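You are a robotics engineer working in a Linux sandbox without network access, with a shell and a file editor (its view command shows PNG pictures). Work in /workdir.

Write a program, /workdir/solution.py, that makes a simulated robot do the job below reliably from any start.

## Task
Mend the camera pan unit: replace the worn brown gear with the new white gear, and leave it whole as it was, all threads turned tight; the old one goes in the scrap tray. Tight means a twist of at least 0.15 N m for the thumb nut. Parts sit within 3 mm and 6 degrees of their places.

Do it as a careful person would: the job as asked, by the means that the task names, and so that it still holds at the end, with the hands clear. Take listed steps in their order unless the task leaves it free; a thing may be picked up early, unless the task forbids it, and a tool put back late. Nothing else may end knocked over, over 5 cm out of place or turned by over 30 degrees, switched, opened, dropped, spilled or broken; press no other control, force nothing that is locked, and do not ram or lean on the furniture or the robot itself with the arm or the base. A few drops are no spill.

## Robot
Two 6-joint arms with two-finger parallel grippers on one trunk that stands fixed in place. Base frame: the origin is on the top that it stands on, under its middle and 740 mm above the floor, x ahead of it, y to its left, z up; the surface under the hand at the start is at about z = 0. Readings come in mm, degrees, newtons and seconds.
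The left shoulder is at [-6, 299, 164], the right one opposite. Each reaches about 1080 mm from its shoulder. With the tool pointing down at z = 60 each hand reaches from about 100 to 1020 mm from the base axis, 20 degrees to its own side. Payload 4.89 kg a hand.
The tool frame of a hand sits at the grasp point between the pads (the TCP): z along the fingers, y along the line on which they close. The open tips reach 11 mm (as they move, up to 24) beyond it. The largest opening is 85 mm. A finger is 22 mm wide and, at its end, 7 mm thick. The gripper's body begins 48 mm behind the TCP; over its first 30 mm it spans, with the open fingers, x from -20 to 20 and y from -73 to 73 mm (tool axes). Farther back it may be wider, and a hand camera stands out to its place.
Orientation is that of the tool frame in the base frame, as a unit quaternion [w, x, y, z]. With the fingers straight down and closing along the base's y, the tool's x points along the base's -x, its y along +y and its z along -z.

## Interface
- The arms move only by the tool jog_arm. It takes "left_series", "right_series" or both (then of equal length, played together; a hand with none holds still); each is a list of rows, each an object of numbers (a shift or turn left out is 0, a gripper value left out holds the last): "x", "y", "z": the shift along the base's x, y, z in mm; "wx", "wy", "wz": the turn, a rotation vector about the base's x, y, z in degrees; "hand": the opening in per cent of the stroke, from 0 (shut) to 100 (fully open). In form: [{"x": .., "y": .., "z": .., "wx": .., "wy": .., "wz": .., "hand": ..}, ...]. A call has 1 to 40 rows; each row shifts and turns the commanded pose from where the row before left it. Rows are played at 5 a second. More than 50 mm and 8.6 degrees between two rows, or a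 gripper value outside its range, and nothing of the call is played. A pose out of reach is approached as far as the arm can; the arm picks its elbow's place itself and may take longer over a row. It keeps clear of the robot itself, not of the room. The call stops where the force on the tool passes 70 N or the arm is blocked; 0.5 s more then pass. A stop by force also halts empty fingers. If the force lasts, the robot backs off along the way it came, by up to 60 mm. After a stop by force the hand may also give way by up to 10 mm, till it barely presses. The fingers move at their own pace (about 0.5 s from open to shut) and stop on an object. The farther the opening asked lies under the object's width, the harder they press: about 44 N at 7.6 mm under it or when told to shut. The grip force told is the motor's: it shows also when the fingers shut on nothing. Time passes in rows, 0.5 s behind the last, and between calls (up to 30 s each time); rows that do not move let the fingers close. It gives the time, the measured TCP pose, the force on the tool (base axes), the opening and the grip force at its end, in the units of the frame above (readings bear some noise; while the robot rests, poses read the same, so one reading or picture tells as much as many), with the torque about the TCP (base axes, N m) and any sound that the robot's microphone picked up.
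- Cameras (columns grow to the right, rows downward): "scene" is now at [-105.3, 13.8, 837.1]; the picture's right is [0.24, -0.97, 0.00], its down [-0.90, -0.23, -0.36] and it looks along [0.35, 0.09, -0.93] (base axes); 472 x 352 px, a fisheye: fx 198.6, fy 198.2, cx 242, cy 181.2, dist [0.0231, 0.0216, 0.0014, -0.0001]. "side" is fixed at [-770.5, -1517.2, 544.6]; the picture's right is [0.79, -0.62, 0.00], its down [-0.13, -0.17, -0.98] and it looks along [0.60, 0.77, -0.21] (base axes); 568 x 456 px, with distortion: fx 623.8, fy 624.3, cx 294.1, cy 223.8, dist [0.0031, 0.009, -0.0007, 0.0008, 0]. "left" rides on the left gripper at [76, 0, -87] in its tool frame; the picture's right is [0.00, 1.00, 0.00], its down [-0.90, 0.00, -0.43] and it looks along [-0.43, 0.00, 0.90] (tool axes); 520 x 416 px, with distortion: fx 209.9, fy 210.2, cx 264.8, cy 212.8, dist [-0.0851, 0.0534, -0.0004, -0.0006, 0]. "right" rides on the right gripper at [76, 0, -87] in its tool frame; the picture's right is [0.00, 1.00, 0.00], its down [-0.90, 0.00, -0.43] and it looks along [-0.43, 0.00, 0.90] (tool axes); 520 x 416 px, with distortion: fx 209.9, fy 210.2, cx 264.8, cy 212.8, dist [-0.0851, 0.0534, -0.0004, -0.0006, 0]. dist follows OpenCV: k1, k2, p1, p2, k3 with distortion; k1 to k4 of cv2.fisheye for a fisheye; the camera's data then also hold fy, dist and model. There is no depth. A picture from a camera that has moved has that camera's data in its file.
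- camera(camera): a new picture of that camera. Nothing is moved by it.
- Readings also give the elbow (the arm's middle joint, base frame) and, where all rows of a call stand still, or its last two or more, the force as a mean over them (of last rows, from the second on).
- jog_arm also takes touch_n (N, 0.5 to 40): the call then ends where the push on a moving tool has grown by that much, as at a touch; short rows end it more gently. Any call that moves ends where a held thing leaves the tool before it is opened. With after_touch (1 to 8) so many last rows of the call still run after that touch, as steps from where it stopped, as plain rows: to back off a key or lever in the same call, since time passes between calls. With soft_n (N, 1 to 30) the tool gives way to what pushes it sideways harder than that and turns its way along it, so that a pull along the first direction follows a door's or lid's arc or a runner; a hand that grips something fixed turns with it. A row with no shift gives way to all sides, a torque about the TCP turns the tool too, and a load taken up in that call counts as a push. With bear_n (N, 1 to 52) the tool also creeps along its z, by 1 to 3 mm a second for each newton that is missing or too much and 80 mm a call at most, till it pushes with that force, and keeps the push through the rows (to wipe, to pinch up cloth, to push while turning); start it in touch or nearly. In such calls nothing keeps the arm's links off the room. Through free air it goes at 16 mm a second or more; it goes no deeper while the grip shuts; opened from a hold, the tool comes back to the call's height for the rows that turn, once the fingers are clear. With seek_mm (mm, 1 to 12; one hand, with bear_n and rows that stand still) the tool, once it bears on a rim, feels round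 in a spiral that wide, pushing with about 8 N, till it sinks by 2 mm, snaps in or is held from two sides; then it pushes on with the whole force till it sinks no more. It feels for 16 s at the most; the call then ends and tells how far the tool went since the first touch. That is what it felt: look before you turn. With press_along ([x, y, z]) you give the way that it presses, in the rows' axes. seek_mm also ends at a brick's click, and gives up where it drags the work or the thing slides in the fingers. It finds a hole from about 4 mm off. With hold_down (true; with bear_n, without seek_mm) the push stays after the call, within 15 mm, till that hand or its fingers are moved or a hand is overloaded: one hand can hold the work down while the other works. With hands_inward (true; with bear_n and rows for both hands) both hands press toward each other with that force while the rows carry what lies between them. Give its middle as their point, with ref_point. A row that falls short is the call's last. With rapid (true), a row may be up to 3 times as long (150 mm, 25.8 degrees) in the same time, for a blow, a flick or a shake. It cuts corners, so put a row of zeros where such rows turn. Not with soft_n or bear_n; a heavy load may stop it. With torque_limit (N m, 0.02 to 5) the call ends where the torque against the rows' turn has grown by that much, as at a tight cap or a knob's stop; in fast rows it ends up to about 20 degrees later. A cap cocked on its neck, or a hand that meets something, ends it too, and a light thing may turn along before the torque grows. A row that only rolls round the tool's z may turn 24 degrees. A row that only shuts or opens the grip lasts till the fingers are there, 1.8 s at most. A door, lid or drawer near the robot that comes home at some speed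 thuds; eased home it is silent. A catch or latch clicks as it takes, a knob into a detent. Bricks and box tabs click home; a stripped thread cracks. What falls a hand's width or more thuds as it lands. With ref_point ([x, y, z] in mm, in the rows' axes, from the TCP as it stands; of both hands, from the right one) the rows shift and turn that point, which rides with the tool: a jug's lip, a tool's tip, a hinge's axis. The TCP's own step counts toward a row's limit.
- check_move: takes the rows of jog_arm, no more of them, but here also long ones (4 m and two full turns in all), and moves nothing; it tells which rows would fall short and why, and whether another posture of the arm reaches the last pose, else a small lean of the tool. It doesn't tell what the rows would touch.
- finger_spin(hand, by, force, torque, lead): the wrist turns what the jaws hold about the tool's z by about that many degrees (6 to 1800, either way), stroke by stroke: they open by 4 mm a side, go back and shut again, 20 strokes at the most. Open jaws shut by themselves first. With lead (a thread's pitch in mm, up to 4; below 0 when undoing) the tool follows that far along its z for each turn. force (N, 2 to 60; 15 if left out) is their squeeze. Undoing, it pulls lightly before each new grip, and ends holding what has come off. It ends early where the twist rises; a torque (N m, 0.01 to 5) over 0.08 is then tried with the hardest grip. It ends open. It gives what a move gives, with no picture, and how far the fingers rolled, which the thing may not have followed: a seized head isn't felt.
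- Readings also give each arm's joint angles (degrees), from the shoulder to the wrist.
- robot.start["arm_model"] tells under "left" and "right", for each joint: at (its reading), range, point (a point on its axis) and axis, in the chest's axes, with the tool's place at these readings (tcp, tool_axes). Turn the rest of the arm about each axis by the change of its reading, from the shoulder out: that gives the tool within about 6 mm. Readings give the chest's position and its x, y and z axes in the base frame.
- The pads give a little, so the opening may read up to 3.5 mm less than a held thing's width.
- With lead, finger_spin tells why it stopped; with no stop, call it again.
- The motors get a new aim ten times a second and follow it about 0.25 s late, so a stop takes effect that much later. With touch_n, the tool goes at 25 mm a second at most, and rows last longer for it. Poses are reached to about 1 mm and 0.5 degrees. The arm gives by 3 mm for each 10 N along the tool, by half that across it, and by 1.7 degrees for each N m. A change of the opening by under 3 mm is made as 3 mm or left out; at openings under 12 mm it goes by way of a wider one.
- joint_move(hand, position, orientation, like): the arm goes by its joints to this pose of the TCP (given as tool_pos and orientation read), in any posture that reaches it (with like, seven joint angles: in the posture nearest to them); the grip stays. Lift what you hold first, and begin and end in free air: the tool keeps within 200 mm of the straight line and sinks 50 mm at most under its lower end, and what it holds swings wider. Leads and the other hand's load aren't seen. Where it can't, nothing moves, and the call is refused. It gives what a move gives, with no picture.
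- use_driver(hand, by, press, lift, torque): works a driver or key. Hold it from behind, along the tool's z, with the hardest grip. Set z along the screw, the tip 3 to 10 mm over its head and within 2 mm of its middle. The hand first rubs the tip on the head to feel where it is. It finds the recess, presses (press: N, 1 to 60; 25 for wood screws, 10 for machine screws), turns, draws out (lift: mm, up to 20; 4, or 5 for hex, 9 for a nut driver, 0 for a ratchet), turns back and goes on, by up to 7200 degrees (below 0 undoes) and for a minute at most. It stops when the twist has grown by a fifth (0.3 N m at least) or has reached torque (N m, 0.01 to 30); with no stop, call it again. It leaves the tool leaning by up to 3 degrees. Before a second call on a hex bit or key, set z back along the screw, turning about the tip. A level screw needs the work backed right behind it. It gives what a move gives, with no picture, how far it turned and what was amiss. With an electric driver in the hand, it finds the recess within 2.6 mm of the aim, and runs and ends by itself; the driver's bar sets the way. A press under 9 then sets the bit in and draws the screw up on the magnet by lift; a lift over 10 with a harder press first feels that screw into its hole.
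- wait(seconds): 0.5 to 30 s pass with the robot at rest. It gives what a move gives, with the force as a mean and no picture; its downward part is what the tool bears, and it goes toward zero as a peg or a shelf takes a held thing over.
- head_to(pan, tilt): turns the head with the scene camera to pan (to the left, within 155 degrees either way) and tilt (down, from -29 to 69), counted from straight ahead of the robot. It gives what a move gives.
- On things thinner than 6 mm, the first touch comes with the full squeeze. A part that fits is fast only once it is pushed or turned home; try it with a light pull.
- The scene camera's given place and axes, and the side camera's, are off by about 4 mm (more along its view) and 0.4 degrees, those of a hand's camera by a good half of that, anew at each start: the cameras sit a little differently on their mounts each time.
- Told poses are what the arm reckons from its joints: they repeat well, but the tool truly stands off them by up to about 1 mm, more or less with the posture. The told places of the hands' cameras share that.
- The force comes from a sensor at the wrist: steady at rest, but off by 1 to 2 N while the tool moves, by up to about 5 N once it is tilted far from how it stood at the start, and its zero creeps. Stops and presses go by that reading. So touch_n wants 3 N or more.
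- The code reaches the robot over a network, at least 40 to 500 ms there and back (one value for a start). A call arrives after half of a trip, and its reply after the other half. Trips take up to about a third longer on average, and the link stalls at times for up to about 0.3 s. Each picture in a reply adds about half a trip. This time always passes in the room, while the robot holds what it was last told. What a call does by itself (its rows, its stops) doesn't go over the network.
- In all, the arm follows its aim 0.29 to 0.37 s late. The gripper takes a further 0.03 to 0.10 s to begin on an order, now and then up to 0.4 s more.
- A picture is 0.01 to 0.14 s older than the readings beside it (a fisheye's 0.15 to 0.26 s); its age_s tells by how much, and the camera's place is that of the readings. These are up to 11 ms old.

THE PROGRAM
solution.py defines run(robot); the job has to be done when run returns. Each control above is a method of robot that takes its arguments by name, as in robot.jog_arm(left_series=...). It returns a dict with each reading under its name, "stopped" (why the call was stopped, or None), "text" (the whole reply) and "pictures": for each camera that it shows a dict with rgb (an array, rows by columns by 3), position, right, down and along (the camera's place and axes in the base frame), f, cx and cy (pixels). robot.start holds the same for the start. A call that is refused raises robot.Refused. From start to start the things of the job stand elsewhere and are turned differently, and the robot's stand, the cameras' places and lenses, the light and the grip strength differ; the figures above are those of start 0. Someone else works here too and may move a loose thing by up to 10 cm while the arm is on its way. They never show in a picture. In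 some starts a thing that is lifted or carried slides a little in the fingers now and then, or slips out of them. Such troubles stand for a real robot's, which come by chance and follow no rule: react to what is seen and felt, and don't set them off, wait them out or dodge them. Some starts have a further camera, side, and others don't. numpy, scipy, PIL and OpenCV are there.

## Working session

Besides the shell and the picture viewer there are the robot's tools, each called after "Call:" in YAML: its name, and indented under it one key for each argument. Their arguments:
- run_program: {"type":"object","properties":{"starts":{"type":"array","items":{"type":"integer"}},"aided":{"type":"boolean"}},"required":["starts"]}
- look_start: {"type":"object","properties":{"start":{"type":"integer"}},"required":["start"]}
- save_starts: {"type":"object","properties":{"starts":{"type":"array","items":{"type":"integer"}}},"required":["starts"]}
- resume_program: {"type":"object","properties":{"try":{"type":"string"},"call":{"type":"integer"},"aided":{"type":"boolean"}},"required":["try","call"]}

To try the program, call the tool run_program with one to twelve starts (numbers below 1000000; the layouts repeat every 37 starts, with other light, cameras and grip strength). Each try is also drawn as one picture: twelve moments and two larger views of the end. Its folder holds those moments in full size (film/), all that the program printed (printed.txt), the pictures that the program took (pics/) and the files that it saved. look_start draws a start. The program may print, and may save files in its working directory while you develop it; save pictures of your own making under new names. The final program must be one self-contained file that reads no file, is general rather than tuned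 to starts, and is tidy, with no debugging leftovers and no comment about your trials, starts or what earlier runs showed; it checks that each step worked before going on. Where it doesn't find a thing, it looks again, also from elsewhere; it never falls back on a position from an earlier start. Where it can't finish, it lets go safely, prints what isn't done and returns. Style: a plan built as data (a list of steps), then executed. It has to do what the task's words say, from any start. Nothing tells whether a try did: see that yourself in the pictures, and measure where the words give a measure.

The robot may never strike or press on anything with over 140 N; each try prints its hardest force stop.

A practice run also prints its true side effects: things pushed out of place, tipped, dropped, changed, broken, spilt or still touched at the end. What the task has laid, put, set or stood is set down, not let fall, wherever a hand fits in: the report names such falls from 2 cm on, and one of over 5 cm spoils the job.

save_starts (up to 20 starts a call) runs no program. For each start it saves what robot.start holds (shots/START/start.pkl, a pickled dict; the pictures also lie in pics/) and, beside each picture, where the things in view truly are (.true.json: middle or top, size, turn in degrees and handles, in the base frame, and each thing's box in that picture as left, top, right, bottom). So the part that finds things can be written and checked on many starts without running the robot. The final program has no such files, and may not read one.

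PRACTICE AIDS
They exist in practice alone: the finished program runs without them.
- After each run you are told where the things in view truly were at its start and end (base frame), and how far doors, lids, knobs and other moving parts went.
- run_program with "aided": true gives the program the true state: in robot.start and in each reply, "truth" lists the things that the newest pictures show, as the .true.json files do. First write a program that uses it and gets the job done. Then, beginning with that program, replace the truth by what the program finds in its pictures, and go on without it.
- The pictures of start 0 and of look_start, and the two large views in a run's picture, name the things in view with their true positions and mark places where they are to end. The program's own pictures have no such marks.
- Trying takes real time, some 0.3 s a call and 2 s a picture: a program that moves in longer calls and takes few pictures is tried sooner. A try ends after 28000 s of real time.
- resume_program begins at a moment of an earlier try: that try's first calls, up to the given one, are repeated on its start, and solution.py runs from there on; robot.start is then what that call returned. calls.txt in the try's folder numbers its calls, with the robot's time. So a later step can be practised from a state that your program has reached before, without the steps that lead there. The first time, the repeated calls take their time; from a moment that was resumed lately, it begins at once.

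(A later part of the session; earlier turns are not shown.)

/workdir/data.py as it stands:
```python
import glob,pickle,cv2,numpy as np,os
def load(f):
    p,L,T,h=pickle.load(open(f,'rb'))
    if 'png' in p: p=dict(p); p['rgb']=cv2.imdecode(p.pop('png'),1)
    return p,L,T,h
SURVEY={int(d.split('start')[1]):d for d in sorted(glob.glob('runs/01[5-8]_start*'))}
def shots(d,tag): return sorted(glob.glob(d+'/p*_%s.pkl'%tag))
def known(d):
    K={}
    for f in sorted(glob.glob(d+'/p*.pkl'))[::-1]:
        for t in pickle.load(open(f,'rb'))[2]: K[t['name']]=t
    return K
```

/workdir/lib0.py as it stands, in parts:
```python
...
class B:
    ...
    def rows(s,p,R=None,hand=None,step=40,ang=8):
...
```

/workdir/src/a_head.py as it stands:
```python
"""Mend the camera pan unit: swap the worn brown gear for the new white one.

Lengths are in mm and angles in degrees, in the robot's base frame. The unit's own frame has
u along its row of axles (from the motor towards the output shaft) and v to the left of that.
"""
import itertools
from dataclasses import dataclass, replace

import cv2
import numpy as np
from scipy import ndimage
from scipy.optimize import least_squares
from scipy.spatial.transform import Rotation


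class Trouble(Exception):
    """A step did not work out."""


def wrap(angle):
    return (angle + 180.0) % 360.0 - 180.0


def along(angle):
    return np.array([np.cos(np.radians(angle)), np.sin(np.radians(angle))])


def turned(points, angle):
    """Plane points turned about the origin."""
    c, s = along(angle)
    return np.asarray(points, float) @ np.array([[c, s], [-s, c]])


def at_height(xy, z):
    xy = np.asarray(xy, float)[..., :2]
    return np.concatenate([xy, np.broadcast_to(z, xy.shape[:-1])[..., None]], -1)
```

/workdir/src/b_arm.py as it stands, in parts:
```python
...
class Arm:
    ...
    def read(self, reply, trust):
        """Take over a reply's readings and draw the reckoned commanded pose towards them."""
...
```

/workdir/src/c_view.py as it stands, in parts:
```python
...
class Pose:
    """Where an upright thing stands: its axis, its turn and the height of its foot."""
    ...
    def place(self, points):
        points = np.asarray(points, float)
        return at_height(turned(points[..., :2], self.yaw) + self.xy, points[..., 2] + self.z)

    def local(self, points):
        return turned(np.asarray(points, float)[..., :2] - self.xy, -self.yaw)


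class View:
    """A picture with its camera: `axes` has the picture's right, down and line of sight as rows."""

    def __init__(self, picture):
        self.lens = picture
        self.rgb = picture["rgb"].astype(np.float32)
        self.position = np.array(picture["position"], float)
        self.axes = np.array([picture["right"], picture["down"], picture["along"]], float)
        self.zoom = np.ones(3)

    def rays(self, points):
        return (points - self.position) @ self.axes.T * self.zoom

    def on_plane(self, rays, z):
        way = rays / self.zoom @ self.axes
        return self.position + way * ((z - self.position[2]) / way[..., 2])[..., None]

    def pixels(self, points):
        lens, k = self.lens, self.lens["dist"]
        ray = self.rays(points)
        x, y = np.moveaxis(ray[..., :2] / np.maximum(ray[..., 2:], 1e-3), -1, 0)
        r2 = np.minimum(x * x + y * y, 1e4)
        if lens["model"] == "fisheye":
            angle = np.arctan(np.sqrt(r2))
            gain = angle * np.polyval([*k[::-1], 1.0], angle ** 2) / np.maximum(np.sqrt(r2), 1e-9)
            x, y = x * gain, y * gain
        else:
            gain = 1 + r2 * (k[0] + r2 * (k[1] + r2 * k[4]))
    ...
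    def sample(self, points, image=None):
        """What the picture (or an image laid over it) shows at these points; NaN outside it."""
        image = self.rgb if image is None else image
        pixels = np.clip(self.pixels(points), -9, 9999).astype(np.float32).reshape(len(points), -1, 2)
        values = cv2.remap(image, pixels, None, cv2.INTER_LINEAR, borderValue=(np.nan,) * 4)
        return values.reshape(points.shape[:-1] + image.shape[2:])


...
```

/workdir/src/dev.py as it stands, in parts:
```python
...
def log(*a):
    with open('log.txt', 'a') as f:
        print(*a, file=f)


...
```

```bash
cd /workdir && cat > t3.py <<'EOF'
exec(open('src/a_head.py').read()+open('src/b_arm.py').read()+open('src/c_view.py').read())
from data import *
import matplotlib; matplotlib.use('Agg'); import matplotlib.pyplot as plt
EOF
python3 t3.py 2>&1 | tail -1; cat > t3.py <<'EOF'
exec(open('src/a_head.py').read()+open('src/b_arm.py').read()+open('src/c_view.py').read())
from data import *
np.set_printoptions(precision=2,suppress=True,linewidth=200,floatmode='fixed')
def tone(rgb):
    l=np.log(rgb+10); return np.stack([l[...,0]-l[...,1],l[...,2]-l[...,1],l[...,1]],-1)
S={}
for s,d in sorted(SURVEY.items()):
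    K=known(d)
    def P(n): t=K[n]; return Pose(*(t.get('centre') or t['top'])[:2],t['yaw'])
    H=P('pan unit housing'); B=P('spares tray'); Rr=P('pan scrap'); 
    for tag in ['scene','idleL','idleR','unithigh']:
        p,L,T,h=load(shots(d,tag)[0]); v=View(p); t=tone(cv2.GaussianBlur(v.rgb,(0,0),0.8))
        g=(t[...,0]<-0.3)&(t[...,1]<-0.05)&(t[...,1]>-0.9)&(t[...,2]>3.5)
        mat=np.median(t[g],0)
        S.setdefault((tag,'MAT'),[]).append(mat)
        S.setdefault((tag,'mat10'),[]).append(np.percentile(t[g],5,axis=0)-mat)
        S.setdefault((tag,'mat90'),[]).append(np.percentile(t[g],95,axis=0)-mat)
        for n,pts in dict(plate=H.place([[u,vv,84] for u in(-50,-40,-15) for vv in(-8,0,8)]),cam=H.place([[33+u,vv,144] for u in(-8,0,8) for vv in(-5,0,5)]),
                 hous=H.place([[u,vv,44] for u in(-60,-40,-15) for vv in(-32,32)]),blue=B.place([[u,vv,4] for u in(-40,40) for vv in(-35,0,35)]),red=Rr.place([[u,vv,0] for u in(-40,0,40) for vv in(-35,0,35)]),
                 white=B.place([[u,vv,10] for u in(-8,8) for vv in(-8,8)])).items():
            c=np.nanmedian(v.sample(pts,t),0); S.setdefault((tag,n),[]).append(c-mat)
for k,v in S.items():
    v=np.array(v); print('%-9s %-6s'%k,np.nanpercentile(v,8,axis=0),np.nanmedian(v,0),np.nanpercentile(v,92,axis=0))
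EOF
python3 t3.py 2>&1 | grep -v Warn
```

```text
ModuleNotFoundError: No module named 'matplotlib'
  c=np.nanmedian(v.sample(pts,t),0); S.setdefault((tag,n),[]).append(c-mat)
scene     MAT    [-0.89 -0.50  4.15] [-0.74 -0.39  4.32] [-0.62 -0.31  4.49]
scene     mat10  [-0.24 -0.20 -0.37] [-0.20 -0.14 -0.32] [-0.16 -0.10 -0.28]
scene     mat90  [0.18 0.06 0.15] [0.24 0.08 0.18] [0.36 0.15 0.31]
scene     plate  [0.70 0.20 0.09] [0.80 0.23 0.18] [0.93 0.29 0.35]
scene     cam    [0.70 0.23 0.59] [0.79 0.27 0.70] [0.94 0.34 0.75]
scene     hous   [ 0.50  0.09 -1.19] [ 0.65  0.22 -0.70] [ 0.81  0.28 -0.35]
scene     blue   [-0.42  0.95 -0.58] [-0.38  1.02 -0.43] [-0.18  1.10 -0.36]
scene     red    [ 2.08 -0.40 -1.13] [ 2.21 -0.30 -1.05] [ 2.38 -0.21 -0.86]
scene     white  [0.66 0.31 0.28] [0.75 0.35 0.44] [0.93 0.42 0.54]
idleL     MAT    [-0.75 -0.45  4.28] [-0.64 -0.34  4.47] [-0.53 -0.31  4.67]
idleL     mat10  [-0.26 -0.22 -0.48] [-0.21 -0.15 -0.37] [-0.16 -0.12 -0.29]
idleL     mat90  [0.13 0.07 0.20] [0.20 0.09 0.22] [0.29 0.17 0.33]
idleL     plate  [0.57 0.20 0.16] [0.67 0.23 0.24] [0.78 0.29 0.38]
idleL     cam    [0.57 0.20 0.62] [0.66 0.24 0.70] [0.80 0.31 0.76]
idleL     hous   [ 0.44  0.07 -1.28] [ 0.55  0.18 -0.89] [ 0.65  0.27 -0.58]
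idleL     blue   [-0.34  0.89 -0.54] [-0.29  0.96 -0.38] [-0.21  1.03 -0.33]
idleL     red    [ 1.90 -0.35 -1.06] [ 2.02 -0.25 -0.97] [ 2.13 -0.09 -0.85]
idleL     white  [0.57 0.24 0.37] [0.66 0.27 0.49] [0.77 0.34 0.58]
idleR     MAT    [-0.78 -0.47  4.31] [-0.67 -0.38  4.41] [-0.54 -0.28  4.58]
idleR     mat10  [-0.31 -0.23 -0.45] [-0.20 -0.13 -0.36] [-0.18 -0.11 -0.32]
idleR     mat90  [0.14 0.06 0.16] [0.17 0.08 0.19] [0.20 0.10 0.22]
idleR     plate  [0.63 0.19 0.09] [0.72 0.22 0.16] [0.79 0.26 0.21]
idleR     cam    [0.63 0.21 0.53] [0.73 0.25 0.66] [0.78 0.30 0.72]
idleR     hous   [ 0.46  0.06 -1.43] [ 0.62  0.22 -0.95] [ 0.73  0.29 -0.67]
idleR     blue   [-0.45  0.94 -0.68] [-0.40  0.99 -0.45] [-0.27  1.04 -0.38]
idleR     red    [ 1.97 -0.40 -1.19] [ 2.12 -0.33 -1.05] [ 2.24 -0.24 -0.97]
idleR     white  [0.61 0.27 0.16] [0.71 0.32 0.39] [0.78 0.36 0.48]
unithigh  MAT    [-0.87 -0.46  4.20] [-0.67 -0.37  4.45] [-0.57 -0.28  4.61]
unithigh  mat10  [-0.35 -0.24 -0.59] [-0.26 -0.20 -0.45] [-0.18 -0.11 -0.34]
unithigh  mat90  [0.15 0.06 0.13] [0.20 0.08 0.18] [0.26 0.11 0.30]
unithigh  plate  [0.64 0.20 0.07] [0.72 0.23 0.17] [0.86 0.29 0.28]
unithigh  cam    [0.63 0.20 0.57] [0.72 0.25 0.67] [0.87 0.34 0.74]
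unithigh  hous   [ 0.63  0.15 -1.73] [ 0.76  0.24 -1.57] [ 0.86  0.35 -1.36]
unithigh  blue   [-0.51  0.90 -0.52] [-0.35  0.97 -0.40] [-0.05  1.08 -0.34]
unithigh  red    [ 1.96 -0.38 -1.12] [ 2.11 -0.26 -0.95] [ 2.26 -0.04 -0.73]
unithigh  white  [0.65 0.18 0.23] [0.73 0.25 0.43] [0.88 0.29 0.53]
```

```bash
cd /workdir && cat > t4.py <<'EOF'
exec(open('src/a_head.py').read()+open('src/b_arm.py').read()+open('src/c_view.py').read())
from data import *
np.set_printoptions(precision=2,suppress=True,linewidth=200,floatmode='fixed')
def tone(rgb):
    l=np.log(rgb+10); return np.stack([l[...,0]-l[...,1],l[...,2]-l[...,1],l[...,1]],-1)
for f in ['runs/009_start0/h0.pkl','runs/009_start0/h4.pkl','runs/009_start0/h6.pkl','runs/008_start0/g0.pkl']:
    p,L,T,h=load(f); v=View(p); t=tone(cv2.GaussianBlur(v.rgb,(0,0),0.8))
    g=(t[...,0]<-0.3)&(t[...,1]<-0.05)&(t[...,1]>-0.9)&(t[...,2]>3.5); t-=np.median(t[g],0)
    for k in T:
        n=k['name']
        if 'centre' not in k or n in('pan unit housing','pan unit leaflet'): continue
        z=k['foot_top_z'][0]+6 if 'gear' in n else k['foot_top_z'][1] if 'rest' not in n else 6
        r={'orange spacer':4.5,'thumb nut':7}.get(n,13)
        pts=at_height(along(np.arange(0,360,30)).T*r+k['centre'][:2],z)
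        c=v.sample(pts,t)
        if np.isfinite(c).all(): print(f[-6:],n,np.median(c,0))
EOF
python3 t4.py | sort -k2,4
```

```text
h0.pkl bearing plate [0.44 0.16 0.18]
h6.pkl bearing plate [0.44 0.12 0.22]
g0.pkl bearing plate [0.48 0.17 0.16]
g0.pkl blue gear [ 0.13  0.71 -0.16]
h4.pkl blue gear [-0.49  0.86 -0.35]
h0.pkl blue gear [-0.50  0.83 -0.34]
h6.pkl blue gear [-0.52  0.82 -0.71]
g0.pkl brass output gear [ 0.73 -1.73 -0.11]
h0.pkl brass output gear [ 0.70 -1.79 -0.11]
h4.pkl brass output gear [ 0.76 -1.72  0.05]
h6.pkl brass output gear [ 0.71 -1.71 -0.15]
g0.pkl orange spacer [ 1.01 -0.20 -0.14]
h0.pkl orange spacer [ 1.03 -0.70 -0.35]
h4.pkl orange spacer [ 1.04 -0.65 -0.28]
h6.pkl orange spacer [ 0.83 -0.51 -0.49]
g0.pkl plate rest [ 0.65 -0.12  0.53]
h0.pkl plate rest [ 0.61 -0.10  0.50]
h4.pkl plate rest [ 0.65 -0.06  0.56]
h6.pkl plate rest [ 0.63 -0.14  0.32]
h4.pkl scrap tray [ 0.56 -0.11 -1.77]
h6.pkl scrap tray [ 0.51 -0.03 -1.12]
h6.pkl study camera [0.46 0.14 0.46]
h6.pkl thumb nut [0.44 0.14 0.15]
h0.pkl thumb nut [0.45 0.13 0.18]
h0.pkl thumb nut [0.45 0.14 0.23]
g0.pkl thumb nut [0.49 0.15 0.18]
g0.pkl thumb nut [0.49 0.16 0.22]
h4.pkl thumb nut [0.49 0.18 0.40]
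h4.pkl thumb nut [0.49 0.18 0.44]
g0.pkl worn brown gear [ 0.83 -0.08 -0.60]
h0.pkl worn brown gear [ 0.83 -0.57 -1.02]
h4.pkl worn brown gear [ 0.58 -0.25 -1.36]
h6.pkl worn brown gear [ 0.52 -0.07 -1.20]
```

```bash
cd /workdir && python3 - <<'EOF'
s=open('src/c_view.py').read()
s=s.replace('''class View:
    """A picture with its camera: `axes` has the picture's right, down and line of sight as rows."""
''','''# Colours as log(red / green) and log(blue / green), counted from the colour of the mat.
PALETTE = [("mat", 0.0, 0.0), ("mat", -0.3, -0.3), ("grey", 0.72, 0.25), ("blue", -0.4, 1.05), ("red", 2.1, -0.25),
           ("brown", 1.0, -0.25), ("brown", 1.3, -0.8), ("brown", 1.7, -1.15), ("brass", 1.1, -2.2)]


class View:
    """A picture with its camera: `axes` has the picture's right, down and line of sight as rows."""
''')
s=s.replace('''        self.zoom = np.ones(3)

    def rays''','''        self.zoom = np.ones(3)

    @functools.cached_property
    def colours(self):
        """An image for each named colour: one where the picture has it."""
        red, green, blue = np.moveaxis(np.log(cv2.GaussianBlur(self.rgb, (0, 0), 0.8) + 10), -1, 0)
        tone = np.stack([red - green, blue - green, green], -1)
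        greenish = (tone[..., 0] < -0.25) & (np.abs(tone[..., 1] + 0.45) < 0.42) & (green > 3.4)
        if greenish.sum() < 500:
            raise Trouble("the mat is not in the picture")
        mat = np.median(tone[greenish], axis=0)
        hue, light = (tone[..., :2] - mat[:2]) * 0.72 / (0.05 - mat[0]), green - mat[2]
        nearest = np.argmin([np.linalg.norm(hue - shade, axis=-1) for _, *shade in PALETTE], axis=0)
        names = np.array([name for name, *_ in PALETTE])
        masks = {name: (names == name)[nearest] for name in names}
        masks["light"], masks["dark"] = masks["grey"] & (light > -0.45), masks["grey"] & (light < -0.45)
        return {name: mask.astype(np.float32) for name, mask in masks.items()}

    def rays''')
open('src/c_view.py','w').write(s)
s=open('src/a_head.py').read().replace("import itertools\n","import functools\nimport itertools\n")
open('src/a_head.py','w').write(s)
EOF
cat > src/d_find.py <<'EOF'


# -------------------------------------------------------------------------------- finding things

class Chart:
    """A square grid on the bench, on which pictures are laid out as seen from above."""

    def __init__(self, centre, half, pitch):
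        self.pitch = pitch
        steps = np.arange(-half, half + pitch / 2, pitch)
        self.points = np.stack(np.meshgrid(steps + centre[0], steps + centre[1], indexing="ij"), -1)

    def layer(self, views, colours, z):
        """How much of these colours the views show at height z; for the mat, whether any view does."""
        seen = np.array([v.sample(at_height(self.points, z), sum(v.colours[c] for c in colours.split()))
                         for v in views])
        if colours == "mat":
            return np.nan_to_num(seen).max(0)
        return np.nansum(seen, 0) / np.maximum(np.isfinite(seen).sum(0), 1)

    def value(self, layer, points):
        cells = (np.asarray(points)[..., :2] - self.points[0, 0]) / self.pitch
        return ndimage.map_coordinates(layer, np.moveaxis(cells, -1, 0), order=1)

    def match(self, views, pattern, yaws, floor=0.0, allowed=1.0):
        """The pose at which a pattern of (colours, z, area, weight) fits best, and its score up to one."""
        layers = [self.layer(views, colours, floor + z) for colours, z, _, _ in pattern]
        reach = max(area.reach for _, _, area, _ in pattern)
        stencil = Chart((0, 0), self.pitch * np.ceil(reach / self.pitch), self.pitch).points
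        best = None, -np.inf
        for yaw in yaws:
            score = 0.0
            for layer, (_, _, area, weight) in zip(layers, pattern):
                kernel = area.covers(turned(stencil, -yaw)).astype(np.float32)
                score += weight * cv2.filter2D(layer.astype(np.float32), -1, kernel / kernel.sum(),
                                               borderType=cv2.BORDER_CONSTANT)
            score = score * allowed / sum(max(weight, 0) for *_, weight in pattern)
            if score.max() > best[1]:
                spot = np.unravel_index(cv2.GaussianBlur(score, (0, 0), 0.7).argmax(), score.shape)
                best = Pose(*self.points[spot], yaw, floor), score.max()
        return best


@dataclass(frozen=True)
class Box:
    """A rectangle in a thing's own frame, or the band of width `band` around it."""
    length: float
    width: float
    u: float = 0.0
    v: float = 0.0
    band: float = 0.0

    @property
    def reach(self):
        return np.hypot(abs(self.u) + self.length / 2, abs(self.v) + self.width / 2) + 1.5 * self.band

    def distance(self, points):
        beyond = np.abs(points - [self.u, self.v]) - [self.length / 2, self.width / 2]
        return np.linalg.norm(np.maximum(beyond, 0), axis=-1)

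    def covers(self, points):
        distance = self.distance(points)
        return (distance > 0) & (distance <= self.band) if self.band else distance == 0


@dataclass(frozen=True)
class Disc:
    """A disc about a thing's axis, with or without a hole."""
    diameter: float
    hole: float = 0.0

    @property
    def reach(self):
        return self.diameter / 2

    def distance(self, points):
        return np.maximum(np.linalg.norm(points, axis=-1) - self.diameter / 2, 0)

    def covers(self, points):
        across = 2 * np.linalg.norm(points, axis=-1)
        return (across >= self.hole) & (across <= self.diameter)


HOUSING_PATTERN = [("mat", 44, Box(190, 80), -1.0), ("mat", 30, Box(200, 90, band=15), 0.5),
                   ("dark", 44, Box(186, 10, v=33), 0.5), ("dark", 44, Box(186, 10, v=-33), 0.5)]
WHOLE_UNIT_PATTERN = HOUSING_PATTERN + [("light", 84, Box(180, 36), 1.0), ("light", 144, Box(40, 30, u=33), 0.3)]
LEAFLET_LEAN = 0.49
LEAFLET_PATTERN = [("mat", 0, Box(420, 90, v=50), -1.0), ("mat", 0, Box(420, 30, v=-20), 1.0),
                   ("light", 0, Box(420, 24, v=16), 0.5), ("light", 180, Box(420, 24, v=180 * LEAFLET_LEAN), 0.5),
                   ("mat", 0, Box(24, 60, u=228, v=30), 0.3), ("mat", 0, Box(24, 60, u=-228, v=30), 0.3)]


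def tray_pattern(colour):
    return [(colour, 12, Box(140, 120), 1.0), (colour, 12, Box(146, 126, band=16), -0.7),
            ("mat", 0, Box(156, 136, band=20), 0.3)]
EOF
cat > t5.py <<'EOF'
exec(''.join(open('src/%s.py'%n).read() for n in['a_head','b_arm','c_view','d_find']))
from data import *
import time
np.set_printoptions(precision=0,suppress=True,linewidth=200,floatmode='fixed')
ims=[]
for s,d in sorted(SURVEY.items()):
    K=known(d); t0=time.time()
    def P(n): t=K[n]; return Pose(*(t.get('centre') or t['top'])[:2],t['yaw'])
    vs=[View(load(shots(d,t)[0])[0]) for t in['scene','idleL','idleR']]
    C=Chart((120,0),640,5)
    o=str(s); R={}
    for n,pat,yaws,sym in[('pan unit housing',WHOLE_UNIT_PATTERN,range(0,360,6),360),('spares tray',tray_pattern('blue'),range(0,180,10),180),('pan scrap',tray_pattern('red'),range(0,180,10),180),('pan unit leaflet',LEAFLET_PATTERN,range(0,360,4),360)]:
        p,sc=C.match(vs,pat,yaws); T=P(n); R[n]=p
        o+=' | %s %4.0f %.2f'%(T.local(p.xy),(p.yaw-T.yaw+sym/2)%sym-sym/2,sc)
    print(o,'%.1fs'%(time.time()-t0))
    im=np.stack([C.layer(vs,'blue',12),C.layer(vs,'mat',0)*0.6,C.layer(vs,'red',12)],-1)+0.5*C.layer(vs,'light',0)[...,None]
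    ims.append((np.clip(im,0,1)*255).astype(np.uint8)[::-1,::-1][20:-20])
ims+=[ims[0]*0]*2
cv2.imwrite('v/a.png',np.vstack([np.hstack(ims[i:i+8]) for i in range(0,40,8)]))
EOF
python3 t5.py
```

```text
0 | [2. 2.]   -1 0.79 | [-1.  1.]   -1 0.86 | [-3.  1.]    0 0.86 | [ -2. -97.]    1 0.93 2.6s
1 | [-1. -2.]    3 0.71 | [-1.  0.]   -3 0.80 | [-3. -0.]   -4 0.93 | [  -5. -104.]   -1 0.95 2.6s
2 | [-1. -1.]    2 0.75 | [2. 2.]    2 0.83 | [-0. -1.]   -5 0.89 | [   0. -100.]    1 0.95 2.6s
3 | [-4.  2.]   -2 0.77 | [1. 1.]    5 0.83 | [-1.  3.]    1 0.81 | [   4. -103.]    0 0.96 2.6s
4 | [0. 6.]    3 0.71 | [3. 2.]    4 0.84 | [1. 6.]    3 0.92 | [ -2. -95.]   -1 0.93 2.6s
5 | [2. 4.]    0 0.62 | [-0.  4.]    3 0.81 | [-6.  2.]    7 0.87 | [  -3. -101.]   -2 0.94 2.5s
6 | [-4.  2.]   -2 0.67 | [-3.  2.]    4 0.82 | [-3.  3.]    1 0.90 | [   0. -103.]   -1 0.96 2.4s
7 | [-4.  5.]    3 0.68 | [-10.  -2.]   -2 0.78 | [-8. -2.]    0 0.84 | [  -9. -103.]   -2 0.94 2.4s
8 | [0. 2.]    2 0.70 | [-6.  3.]    2 0.82 | [-2.  1.]    0 0.88 | [  1. -95.]    1 0.93 2.4s
9 | [-2.  7.]   -2 0.67 | [3. 6.]    5 0.83 | [3. 6.]    3 0.91 | [  2. -96.]    0 0.94 2.4s
10 | [-4.  3.]    2 0.68 | [0. 0.]    0 0.80 | [-4.  2.]  -11 0.84 | [ -1. -98.]    1 0.95 2.3s
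11 | [1. 3.]    1 0.72 | [2. 2.]   -2 0.82 | [-1.  3.]   -4 0.91 | [   5. -100.]   -2 0.94 2.3s
12 | [-5.  2.]   -1 0.68 | [-2.  1.]    1 0.83 | [ 1. -2.]   -1 0.86 | [  -4. -103.]   -1 0.94 2.3s
13 | [2. 1.]   -1 0.70 | [-2.  4.]   -4 0.82 | [ 1. -0.]    1 0.89 | [  1. -97.]   -1 0.93 2.3s
14 | [4. 1.]    3 0.72 | [6. 5.]    0 0.85 | [3. 0.]    0 0.90 | [  6. -98.]   -1 0.95 2.3s
15 | [-1.  2.]    1 0.75 | [-3.  1.]    4 0.84 | [-3.  0.]    8 0.88 | [   2. -100.]    1 0.91 2.3s
16 | [ 0. -4.]    4 0.76 | [ 3. -2.]    4 0.86 | [-1. -1.]    4 0.89 | [  -1. -102.]   -2 0.88 2.3s
17 | [-2.  3.]    3 0.69 | [-6.  5.]   -3 0.83 | [2. 5.]   -2 0.90 | [ -2. -92.]    1 0.93 2.3s
18 | [3. 1.]    0 0.78 | [-0. -2.]    4 0.85 | [ 5. -2.]   -1 0.90 | [   3. -101.]    0 0.96 2.3s
19 | [3. 4.]    1 0.72 | [-0.  2.]    1 0.82 | [-2.  2.]    1 0.92 | [  3. -98.]    1 0.92 2.3s
20 | [0. 1.]   -2 0.78 | [-1.  2.]    5 0.84 | [2. 1.]    1 0.92 | [ -1. -97.]   -1 0.83 2.3s
21 | [ 3. -1.]    2 0.71 | [3. 0.]   -5 0.84 | [0. 3.]    4 0.90 | [   2. -104.]    1 0.94 2.3s
22 | [503. 136.]   48 0.67 | [-3.  5.]   -3 0.81 | [3. 4.]   -8 0.87 | [ -5. -90.]   -1 0.92 2.2s
23 | [-2.  1.]    4 0.71 | [-1. -3.]    2 0.84 | [-6. -1.]    3 0.88 | [  -2. -104.]   -1 0.90 2.2s
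24 | [4. 5.]    1 0.71 | [3. 2.]    0 0.83 | [8. 5.]   -6 0.88 | [  5. -90.]   -1 0.96 2.3s
25 | [7. 2.]    2 0.72 | [-1.  2.]    0 0.84 | [-0.  1.]   -2 0.85 | [  6. -98.]    1 0.90 2.2s
26 | [-2.  4.]    1 0.69 | [-7.  0.]    3 0.82 | [-4. -3.]    1 0.87 | [ -4. -98.]    1 0.97 2.3s
27 | [1. 3.]    0 0.67 | [-1.  0.]    2 0.81 | [-1.  5.]    0 0.87 | [  -0. -103.]    0 0.96 2.3s
28 | [-4.  5.]    2 0.67 | [-1.  2.]   -6 0.80 | [-3. -2.]   -9 0.86 | [   2. -100.]    0 0.95 2.3s
29 | [ 5. -1.]    2 0.70 | [1. 4.]   -7 0.81 | [5. 3.]    0 0.87 | [  5. -96.]   -2 0.96 2.3s
30 | [-0.  2.]    2 0.68 | [-2. -1.]   -2 0.81 | [ 1. -0.]    6 0.86 | [ -3. -97.]   -2 0.91 2.3s
31 | [-1.  3.]    0 0.74 | [-4.  3.]    3 0.82 | [-2. -2.]   -2 0.88 | [ -1. -99.]    0 0.92 2.3s
32 | [-4.  4.]    3 0.71 | [-3.  0.]    4 0.85 | [-6. -0.]    0 0.90 | [ -2. -97.]   -2 0.85 2.3s
33 | [-1.  0.]   -2 0.76 | [-2. -0.]   -2 0.85 | [-1.  3.]   -5 0.88 | [  -0. -102.]   -1 0.94 2.3s
34 | [1. 4.]   -2 0.74 | [-2.  5.]    4 0.86 | [3. 5.]   -2 0.91 | [  6. -96.]   -2 0.95 2.3s
35 | [ 4. -1.]    2 0.69 | [-1.  0.]    3 0.83 | [ 1. -0.]    4 0.86 | [  6. -95.]    3 0.88 2.3s
36 | [-2. -6.]    3 0.72 | [-3. -5.]   -1 0.81 | [-5. -4.]   -3 0.89 | [  -7. -105.]    1 0.93 2.3s
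38 | [-4.  2.]    3 0.72 | [-1.  0.]    7 0.80 | [2. 0.]   -4 0.92 | [ -0. -98.]   -1 0.96 2.3s
```

View /workdir/v/a.png

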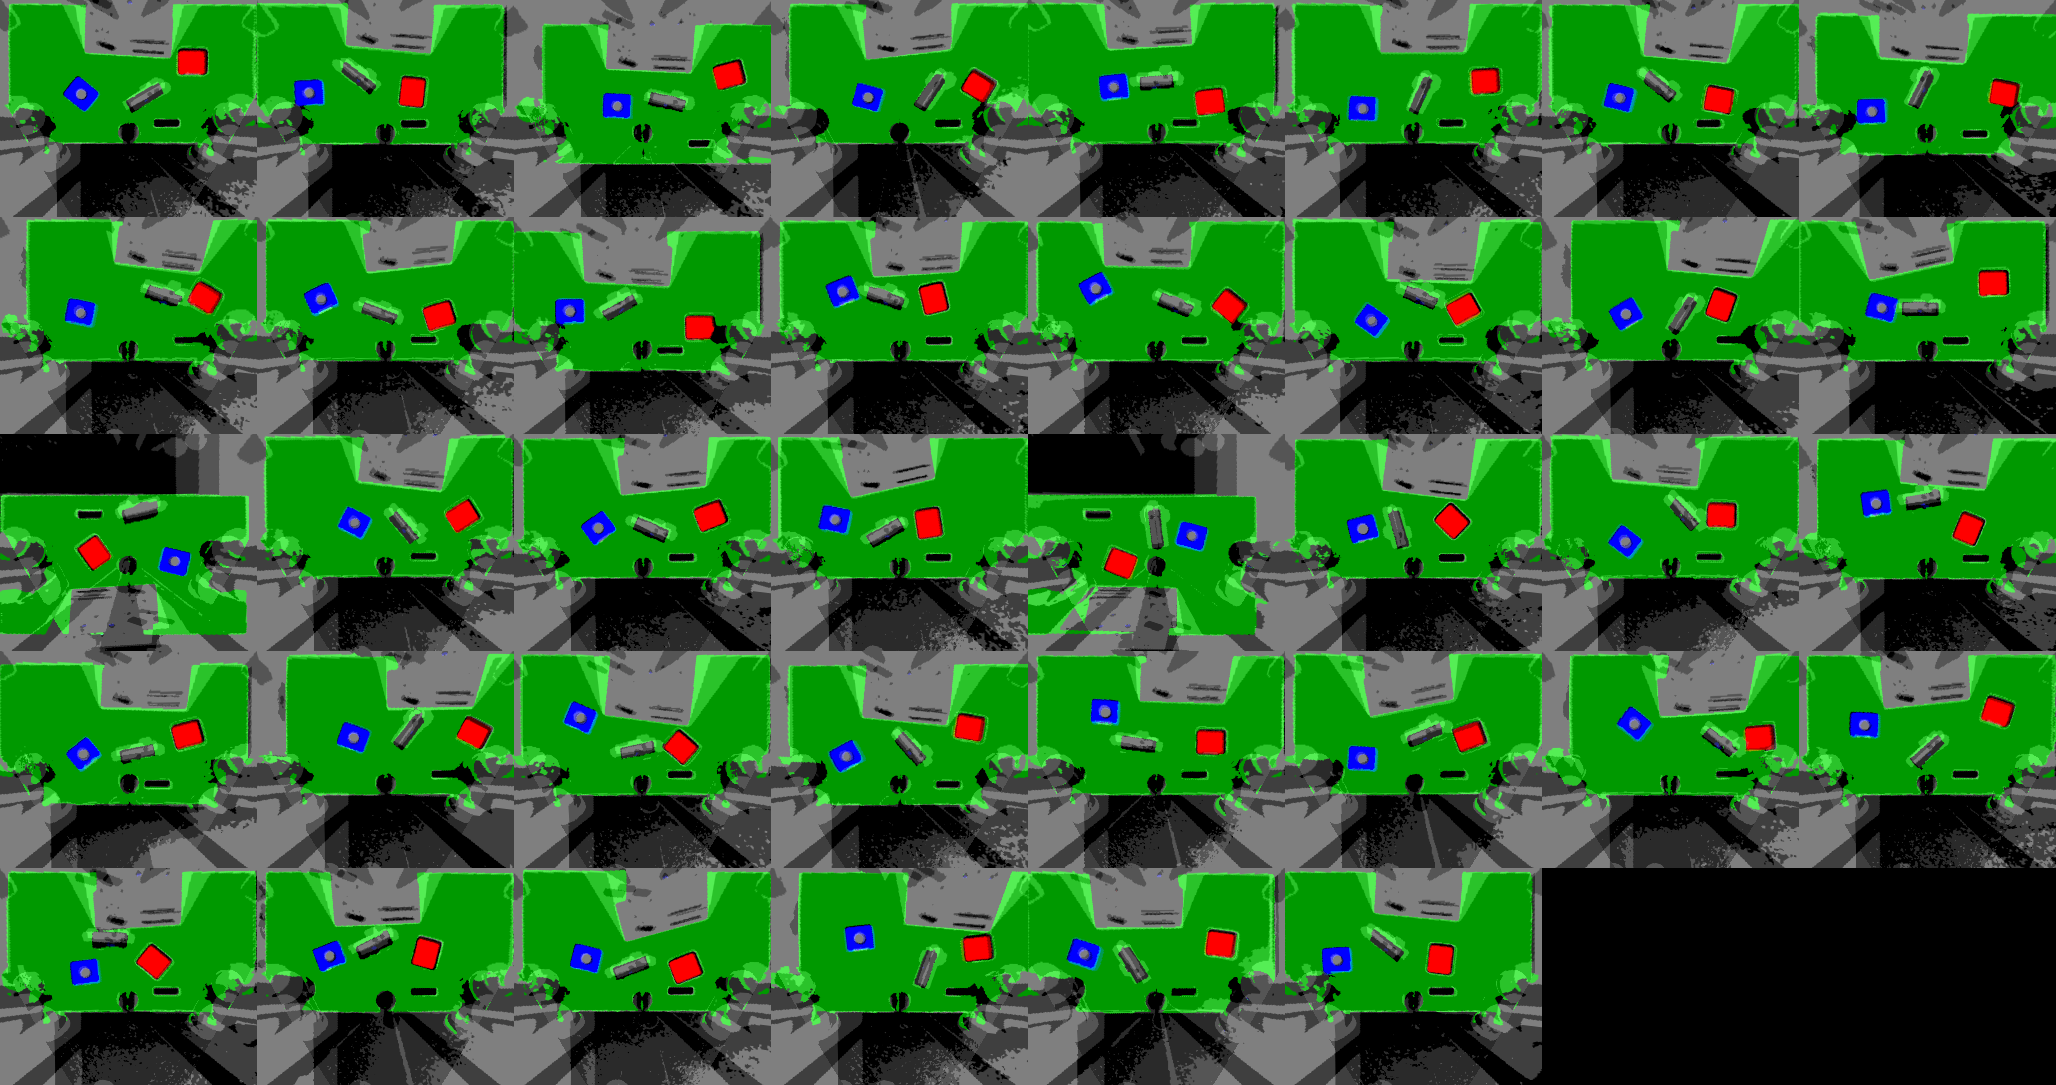

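```bash
cd /workdir && ls && cat src/a_head.py src/b_arm.py
```

```text
data.py
geo0.py
layouts.txt
lib0.py
mont.py
mounts.pkl
pics
runs
shots
solution.py
src
start0
summ.py
t1.py
t2.py
t3.py
t4.py
t5.py
tab.py
tab2.py
v
vw.py
"""Mend the camera pan unit: swap the worn brown gear for the new white one.

Lengths are in mm and angles in degrees, in the robot's base frame. The unit's own frame has
u along its row of axles (from the motor towards the output shaft) and v to the left of that.
"""
import functools
import itertools
from dataclasses import dataclass, replace

import cv2
import numpy as np
from scipy import ndimage
from scipy.optimize import least_squares
from scipy.spatial.transform import Rotation


class Trouble(Exception):
    """A step did not work out."""


def wrap(angle):
    return (angle + 180.0) % 360.0 - 180.0


def along(angle):
    return np.array([np.cos(np.radians(angle)), np.sin(np.radians(angle))])


def turned(points, angle):
    """Plane points turned about the origin."""
    c, s = along(angle)
    return np.asarray(points, float) @ np.array([[c, s], [-s, c]])


def at_height(xy, z):
    xy = np.asarray(xy, float)[..., :2]
    return np.concatenate([xy, np.broadcast_to(z, xy.shape[:-1])[..., None]], -1)


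# ------------------------------------------------------------------------------------------ arms

def tool_axes(yaw):
    """Fingers straight down, closing across `yaw`; the hand camera is on the side opposite to `yaw`."""
    return Rotation.from_euler("z", yaw, degrees=True).as_matrix() @ np.diag([-1.0, 1.0, -1.0])


class Arm:
    """One arm, with the fingers always pointing down, so that a pose is a point and a yaw."""

    WRIST_OFFSET = 134.0
    TWIST_LIMIT = 168.0
    STROKE = 85.0

    def __init__(self, robot, side):
        self.robot, self.side = robot, side
        self.sign = 1.0 if side == "left" else -1.0
        self.base = np.array(robot.start["arm_model"][side]["point"][0][:2])
        self.read(robot.start, trust=1.0)

    def read(self, reply, trust):
        """Take over a reply's readings and draw the reckoned commanded pose towards them."""
        w, x, y, z = reply[self.side + "_orientation"]
        self.pos = np.array(reply[self.side + "_tool_pos"], float)
        self.axes = Rotation.from_quat([x, y, z, w]).as_matrix()
        self.force = np.array(reply[self.side + "_wrist_force"], float)
        self.width = reply[self.side + "_grip_width"]
        self.stopped, self.text = reply["stopped"], reply["text"]
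        if trust == 1.0:
            self.aim, self.aim_axes = self.pos.copy(), self.axes.copy()
        else:
            drift = Rotation.from_matrix(self.axes @ self.aim_axes.T).as_rotvec()
            self.aim = self.aim + trust * (self.pos - self.aim)
            self.aim_axes = Rotation.from_rotvec(trust * drift).as_matrix() @ self.aim_axes

    @property
    def yaw(self):
        return np.degrees(np.arctan2(-self.axes[1, 0], -self.axes[0, 0]))

    def radius(self, point):
        return np.linalg.norm(np.asarray(point)[..., :2] - self.base, axis=-1)

    def heading(self, point):
        """The way the arm points when the tool is at `point`."""
        dx, dy = np.asarray(point)[:2] - self.base
        aside = np.arcsin(min(self.WRIST_OFFSET / np.hypot(dx, dy), 1.0))
        return np.degrees(np.arctan2(dy, dx) + self.sign * aside)

    def twist(self, point, yaw):
        return wrap(yaw - self.heading(point))

    def rows_to(self, point, yaw, step):
        """Rows along a straight line, with the wrist turning the way round that it is free to."""
        twists = self.twist(self.aim, self.yaw), self.twist(point, yaw)
        for count in itertools.count(1):
            path = np.linspace(self.aim, point, count + 1)
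            yaws = np.unwrap([self.heading(p) for p in path], period=360) + np.linspace(*twists, count + 1)
            if np.linalg.norm(path[1] - path[0]) <= step and np.abs(np.diff(yaws)).max() <= 7.5:
                break
        axes = [self.aim_axes] + [tool_axes(a) for a in yaws[1:]]
        return [np.r_[path[i + 1] - path[i], Rotation.from_matrix(axes[i + 1] @ axes[i].T).as_rotvec(degrees=True)]
                for i in range(count)]

    def series(self, rows, opening=None):
        extra = {} if opening is None else {"hand": 100.0 * opening / self.STROKE}
        return {self.side + "_series": [dict(zip(("x", "y", "z", "wx", "wy", "wz"), map(float, row)), **extra)
                                        for row in rows]}

    def play(self, rows, opening=None, **options):
        """Play rows of six numbers; tells whether they ran to their end."""
        for first in range(0, len(rows), 40):
            batch = rows[first:first + 40]
            reply = self.robot.jog_arm(**self.series(batch, opening), **options)
            for row in batch:
                self.aim = self.aim + row[:3]
                self.aim_axes = Rotation.from_rotvec(row[3:], degrees=True).as_matrix() @ self.aim_axes
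            upset = reply["stopped"] or "bear_n" in options or "out of reach" in reply["text"]
            self.read(reply, trust=1.0 if upset else 0.2)
            if self.stopped:
                return False
        return True

    def move(self, point, yaw, opening=None, step=45.0, **options):
        point = np.asarray(point, float)
        done = self.play(self.rows_to(point, yaw, step), opening, **options)
        return done and np.linalg.norm(self.pos - point) < 3.0 and abs(wrap(self.yaw - yaw)) < 2.0

    def set_opening(self, opening):
        self.play([np.zeros(6)], opening)

    def reaches(self, poses):
        """Whether the tool can pass through these (point, yaw) poses, by the robot's own reckoning."""
        rows, last, last_twist = [], self.aim, self.twist(self.aim, self.yaw)
        for point, yaw in poses:
            twist = self.twist(point, yaw)
            if abs(twist) > self.TWIST_LIMIT or not 215.0 < self.radius(point) < 925.0:
                return False
            turn = wrap(self.heading(point) - self.heading(last)) + twist - last_twist
            rows.append(np.r_[point - last, 0.0, 0.0, turn])
            last, last_twist = point, twist
        return "fall short" not in self.robot.check_move(**self.series(rows))["text"]

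    def rest(self):
        """Fold up over the arm's own base, out of the way of the other arm and of the head camera."""
        heading = -60.0 * self.sign
        point = at_height(self.base + turned([240.0, -self.sign * self.WRIST_OFFSET], heading), 680.0)
        return self.move(point, heading)
```

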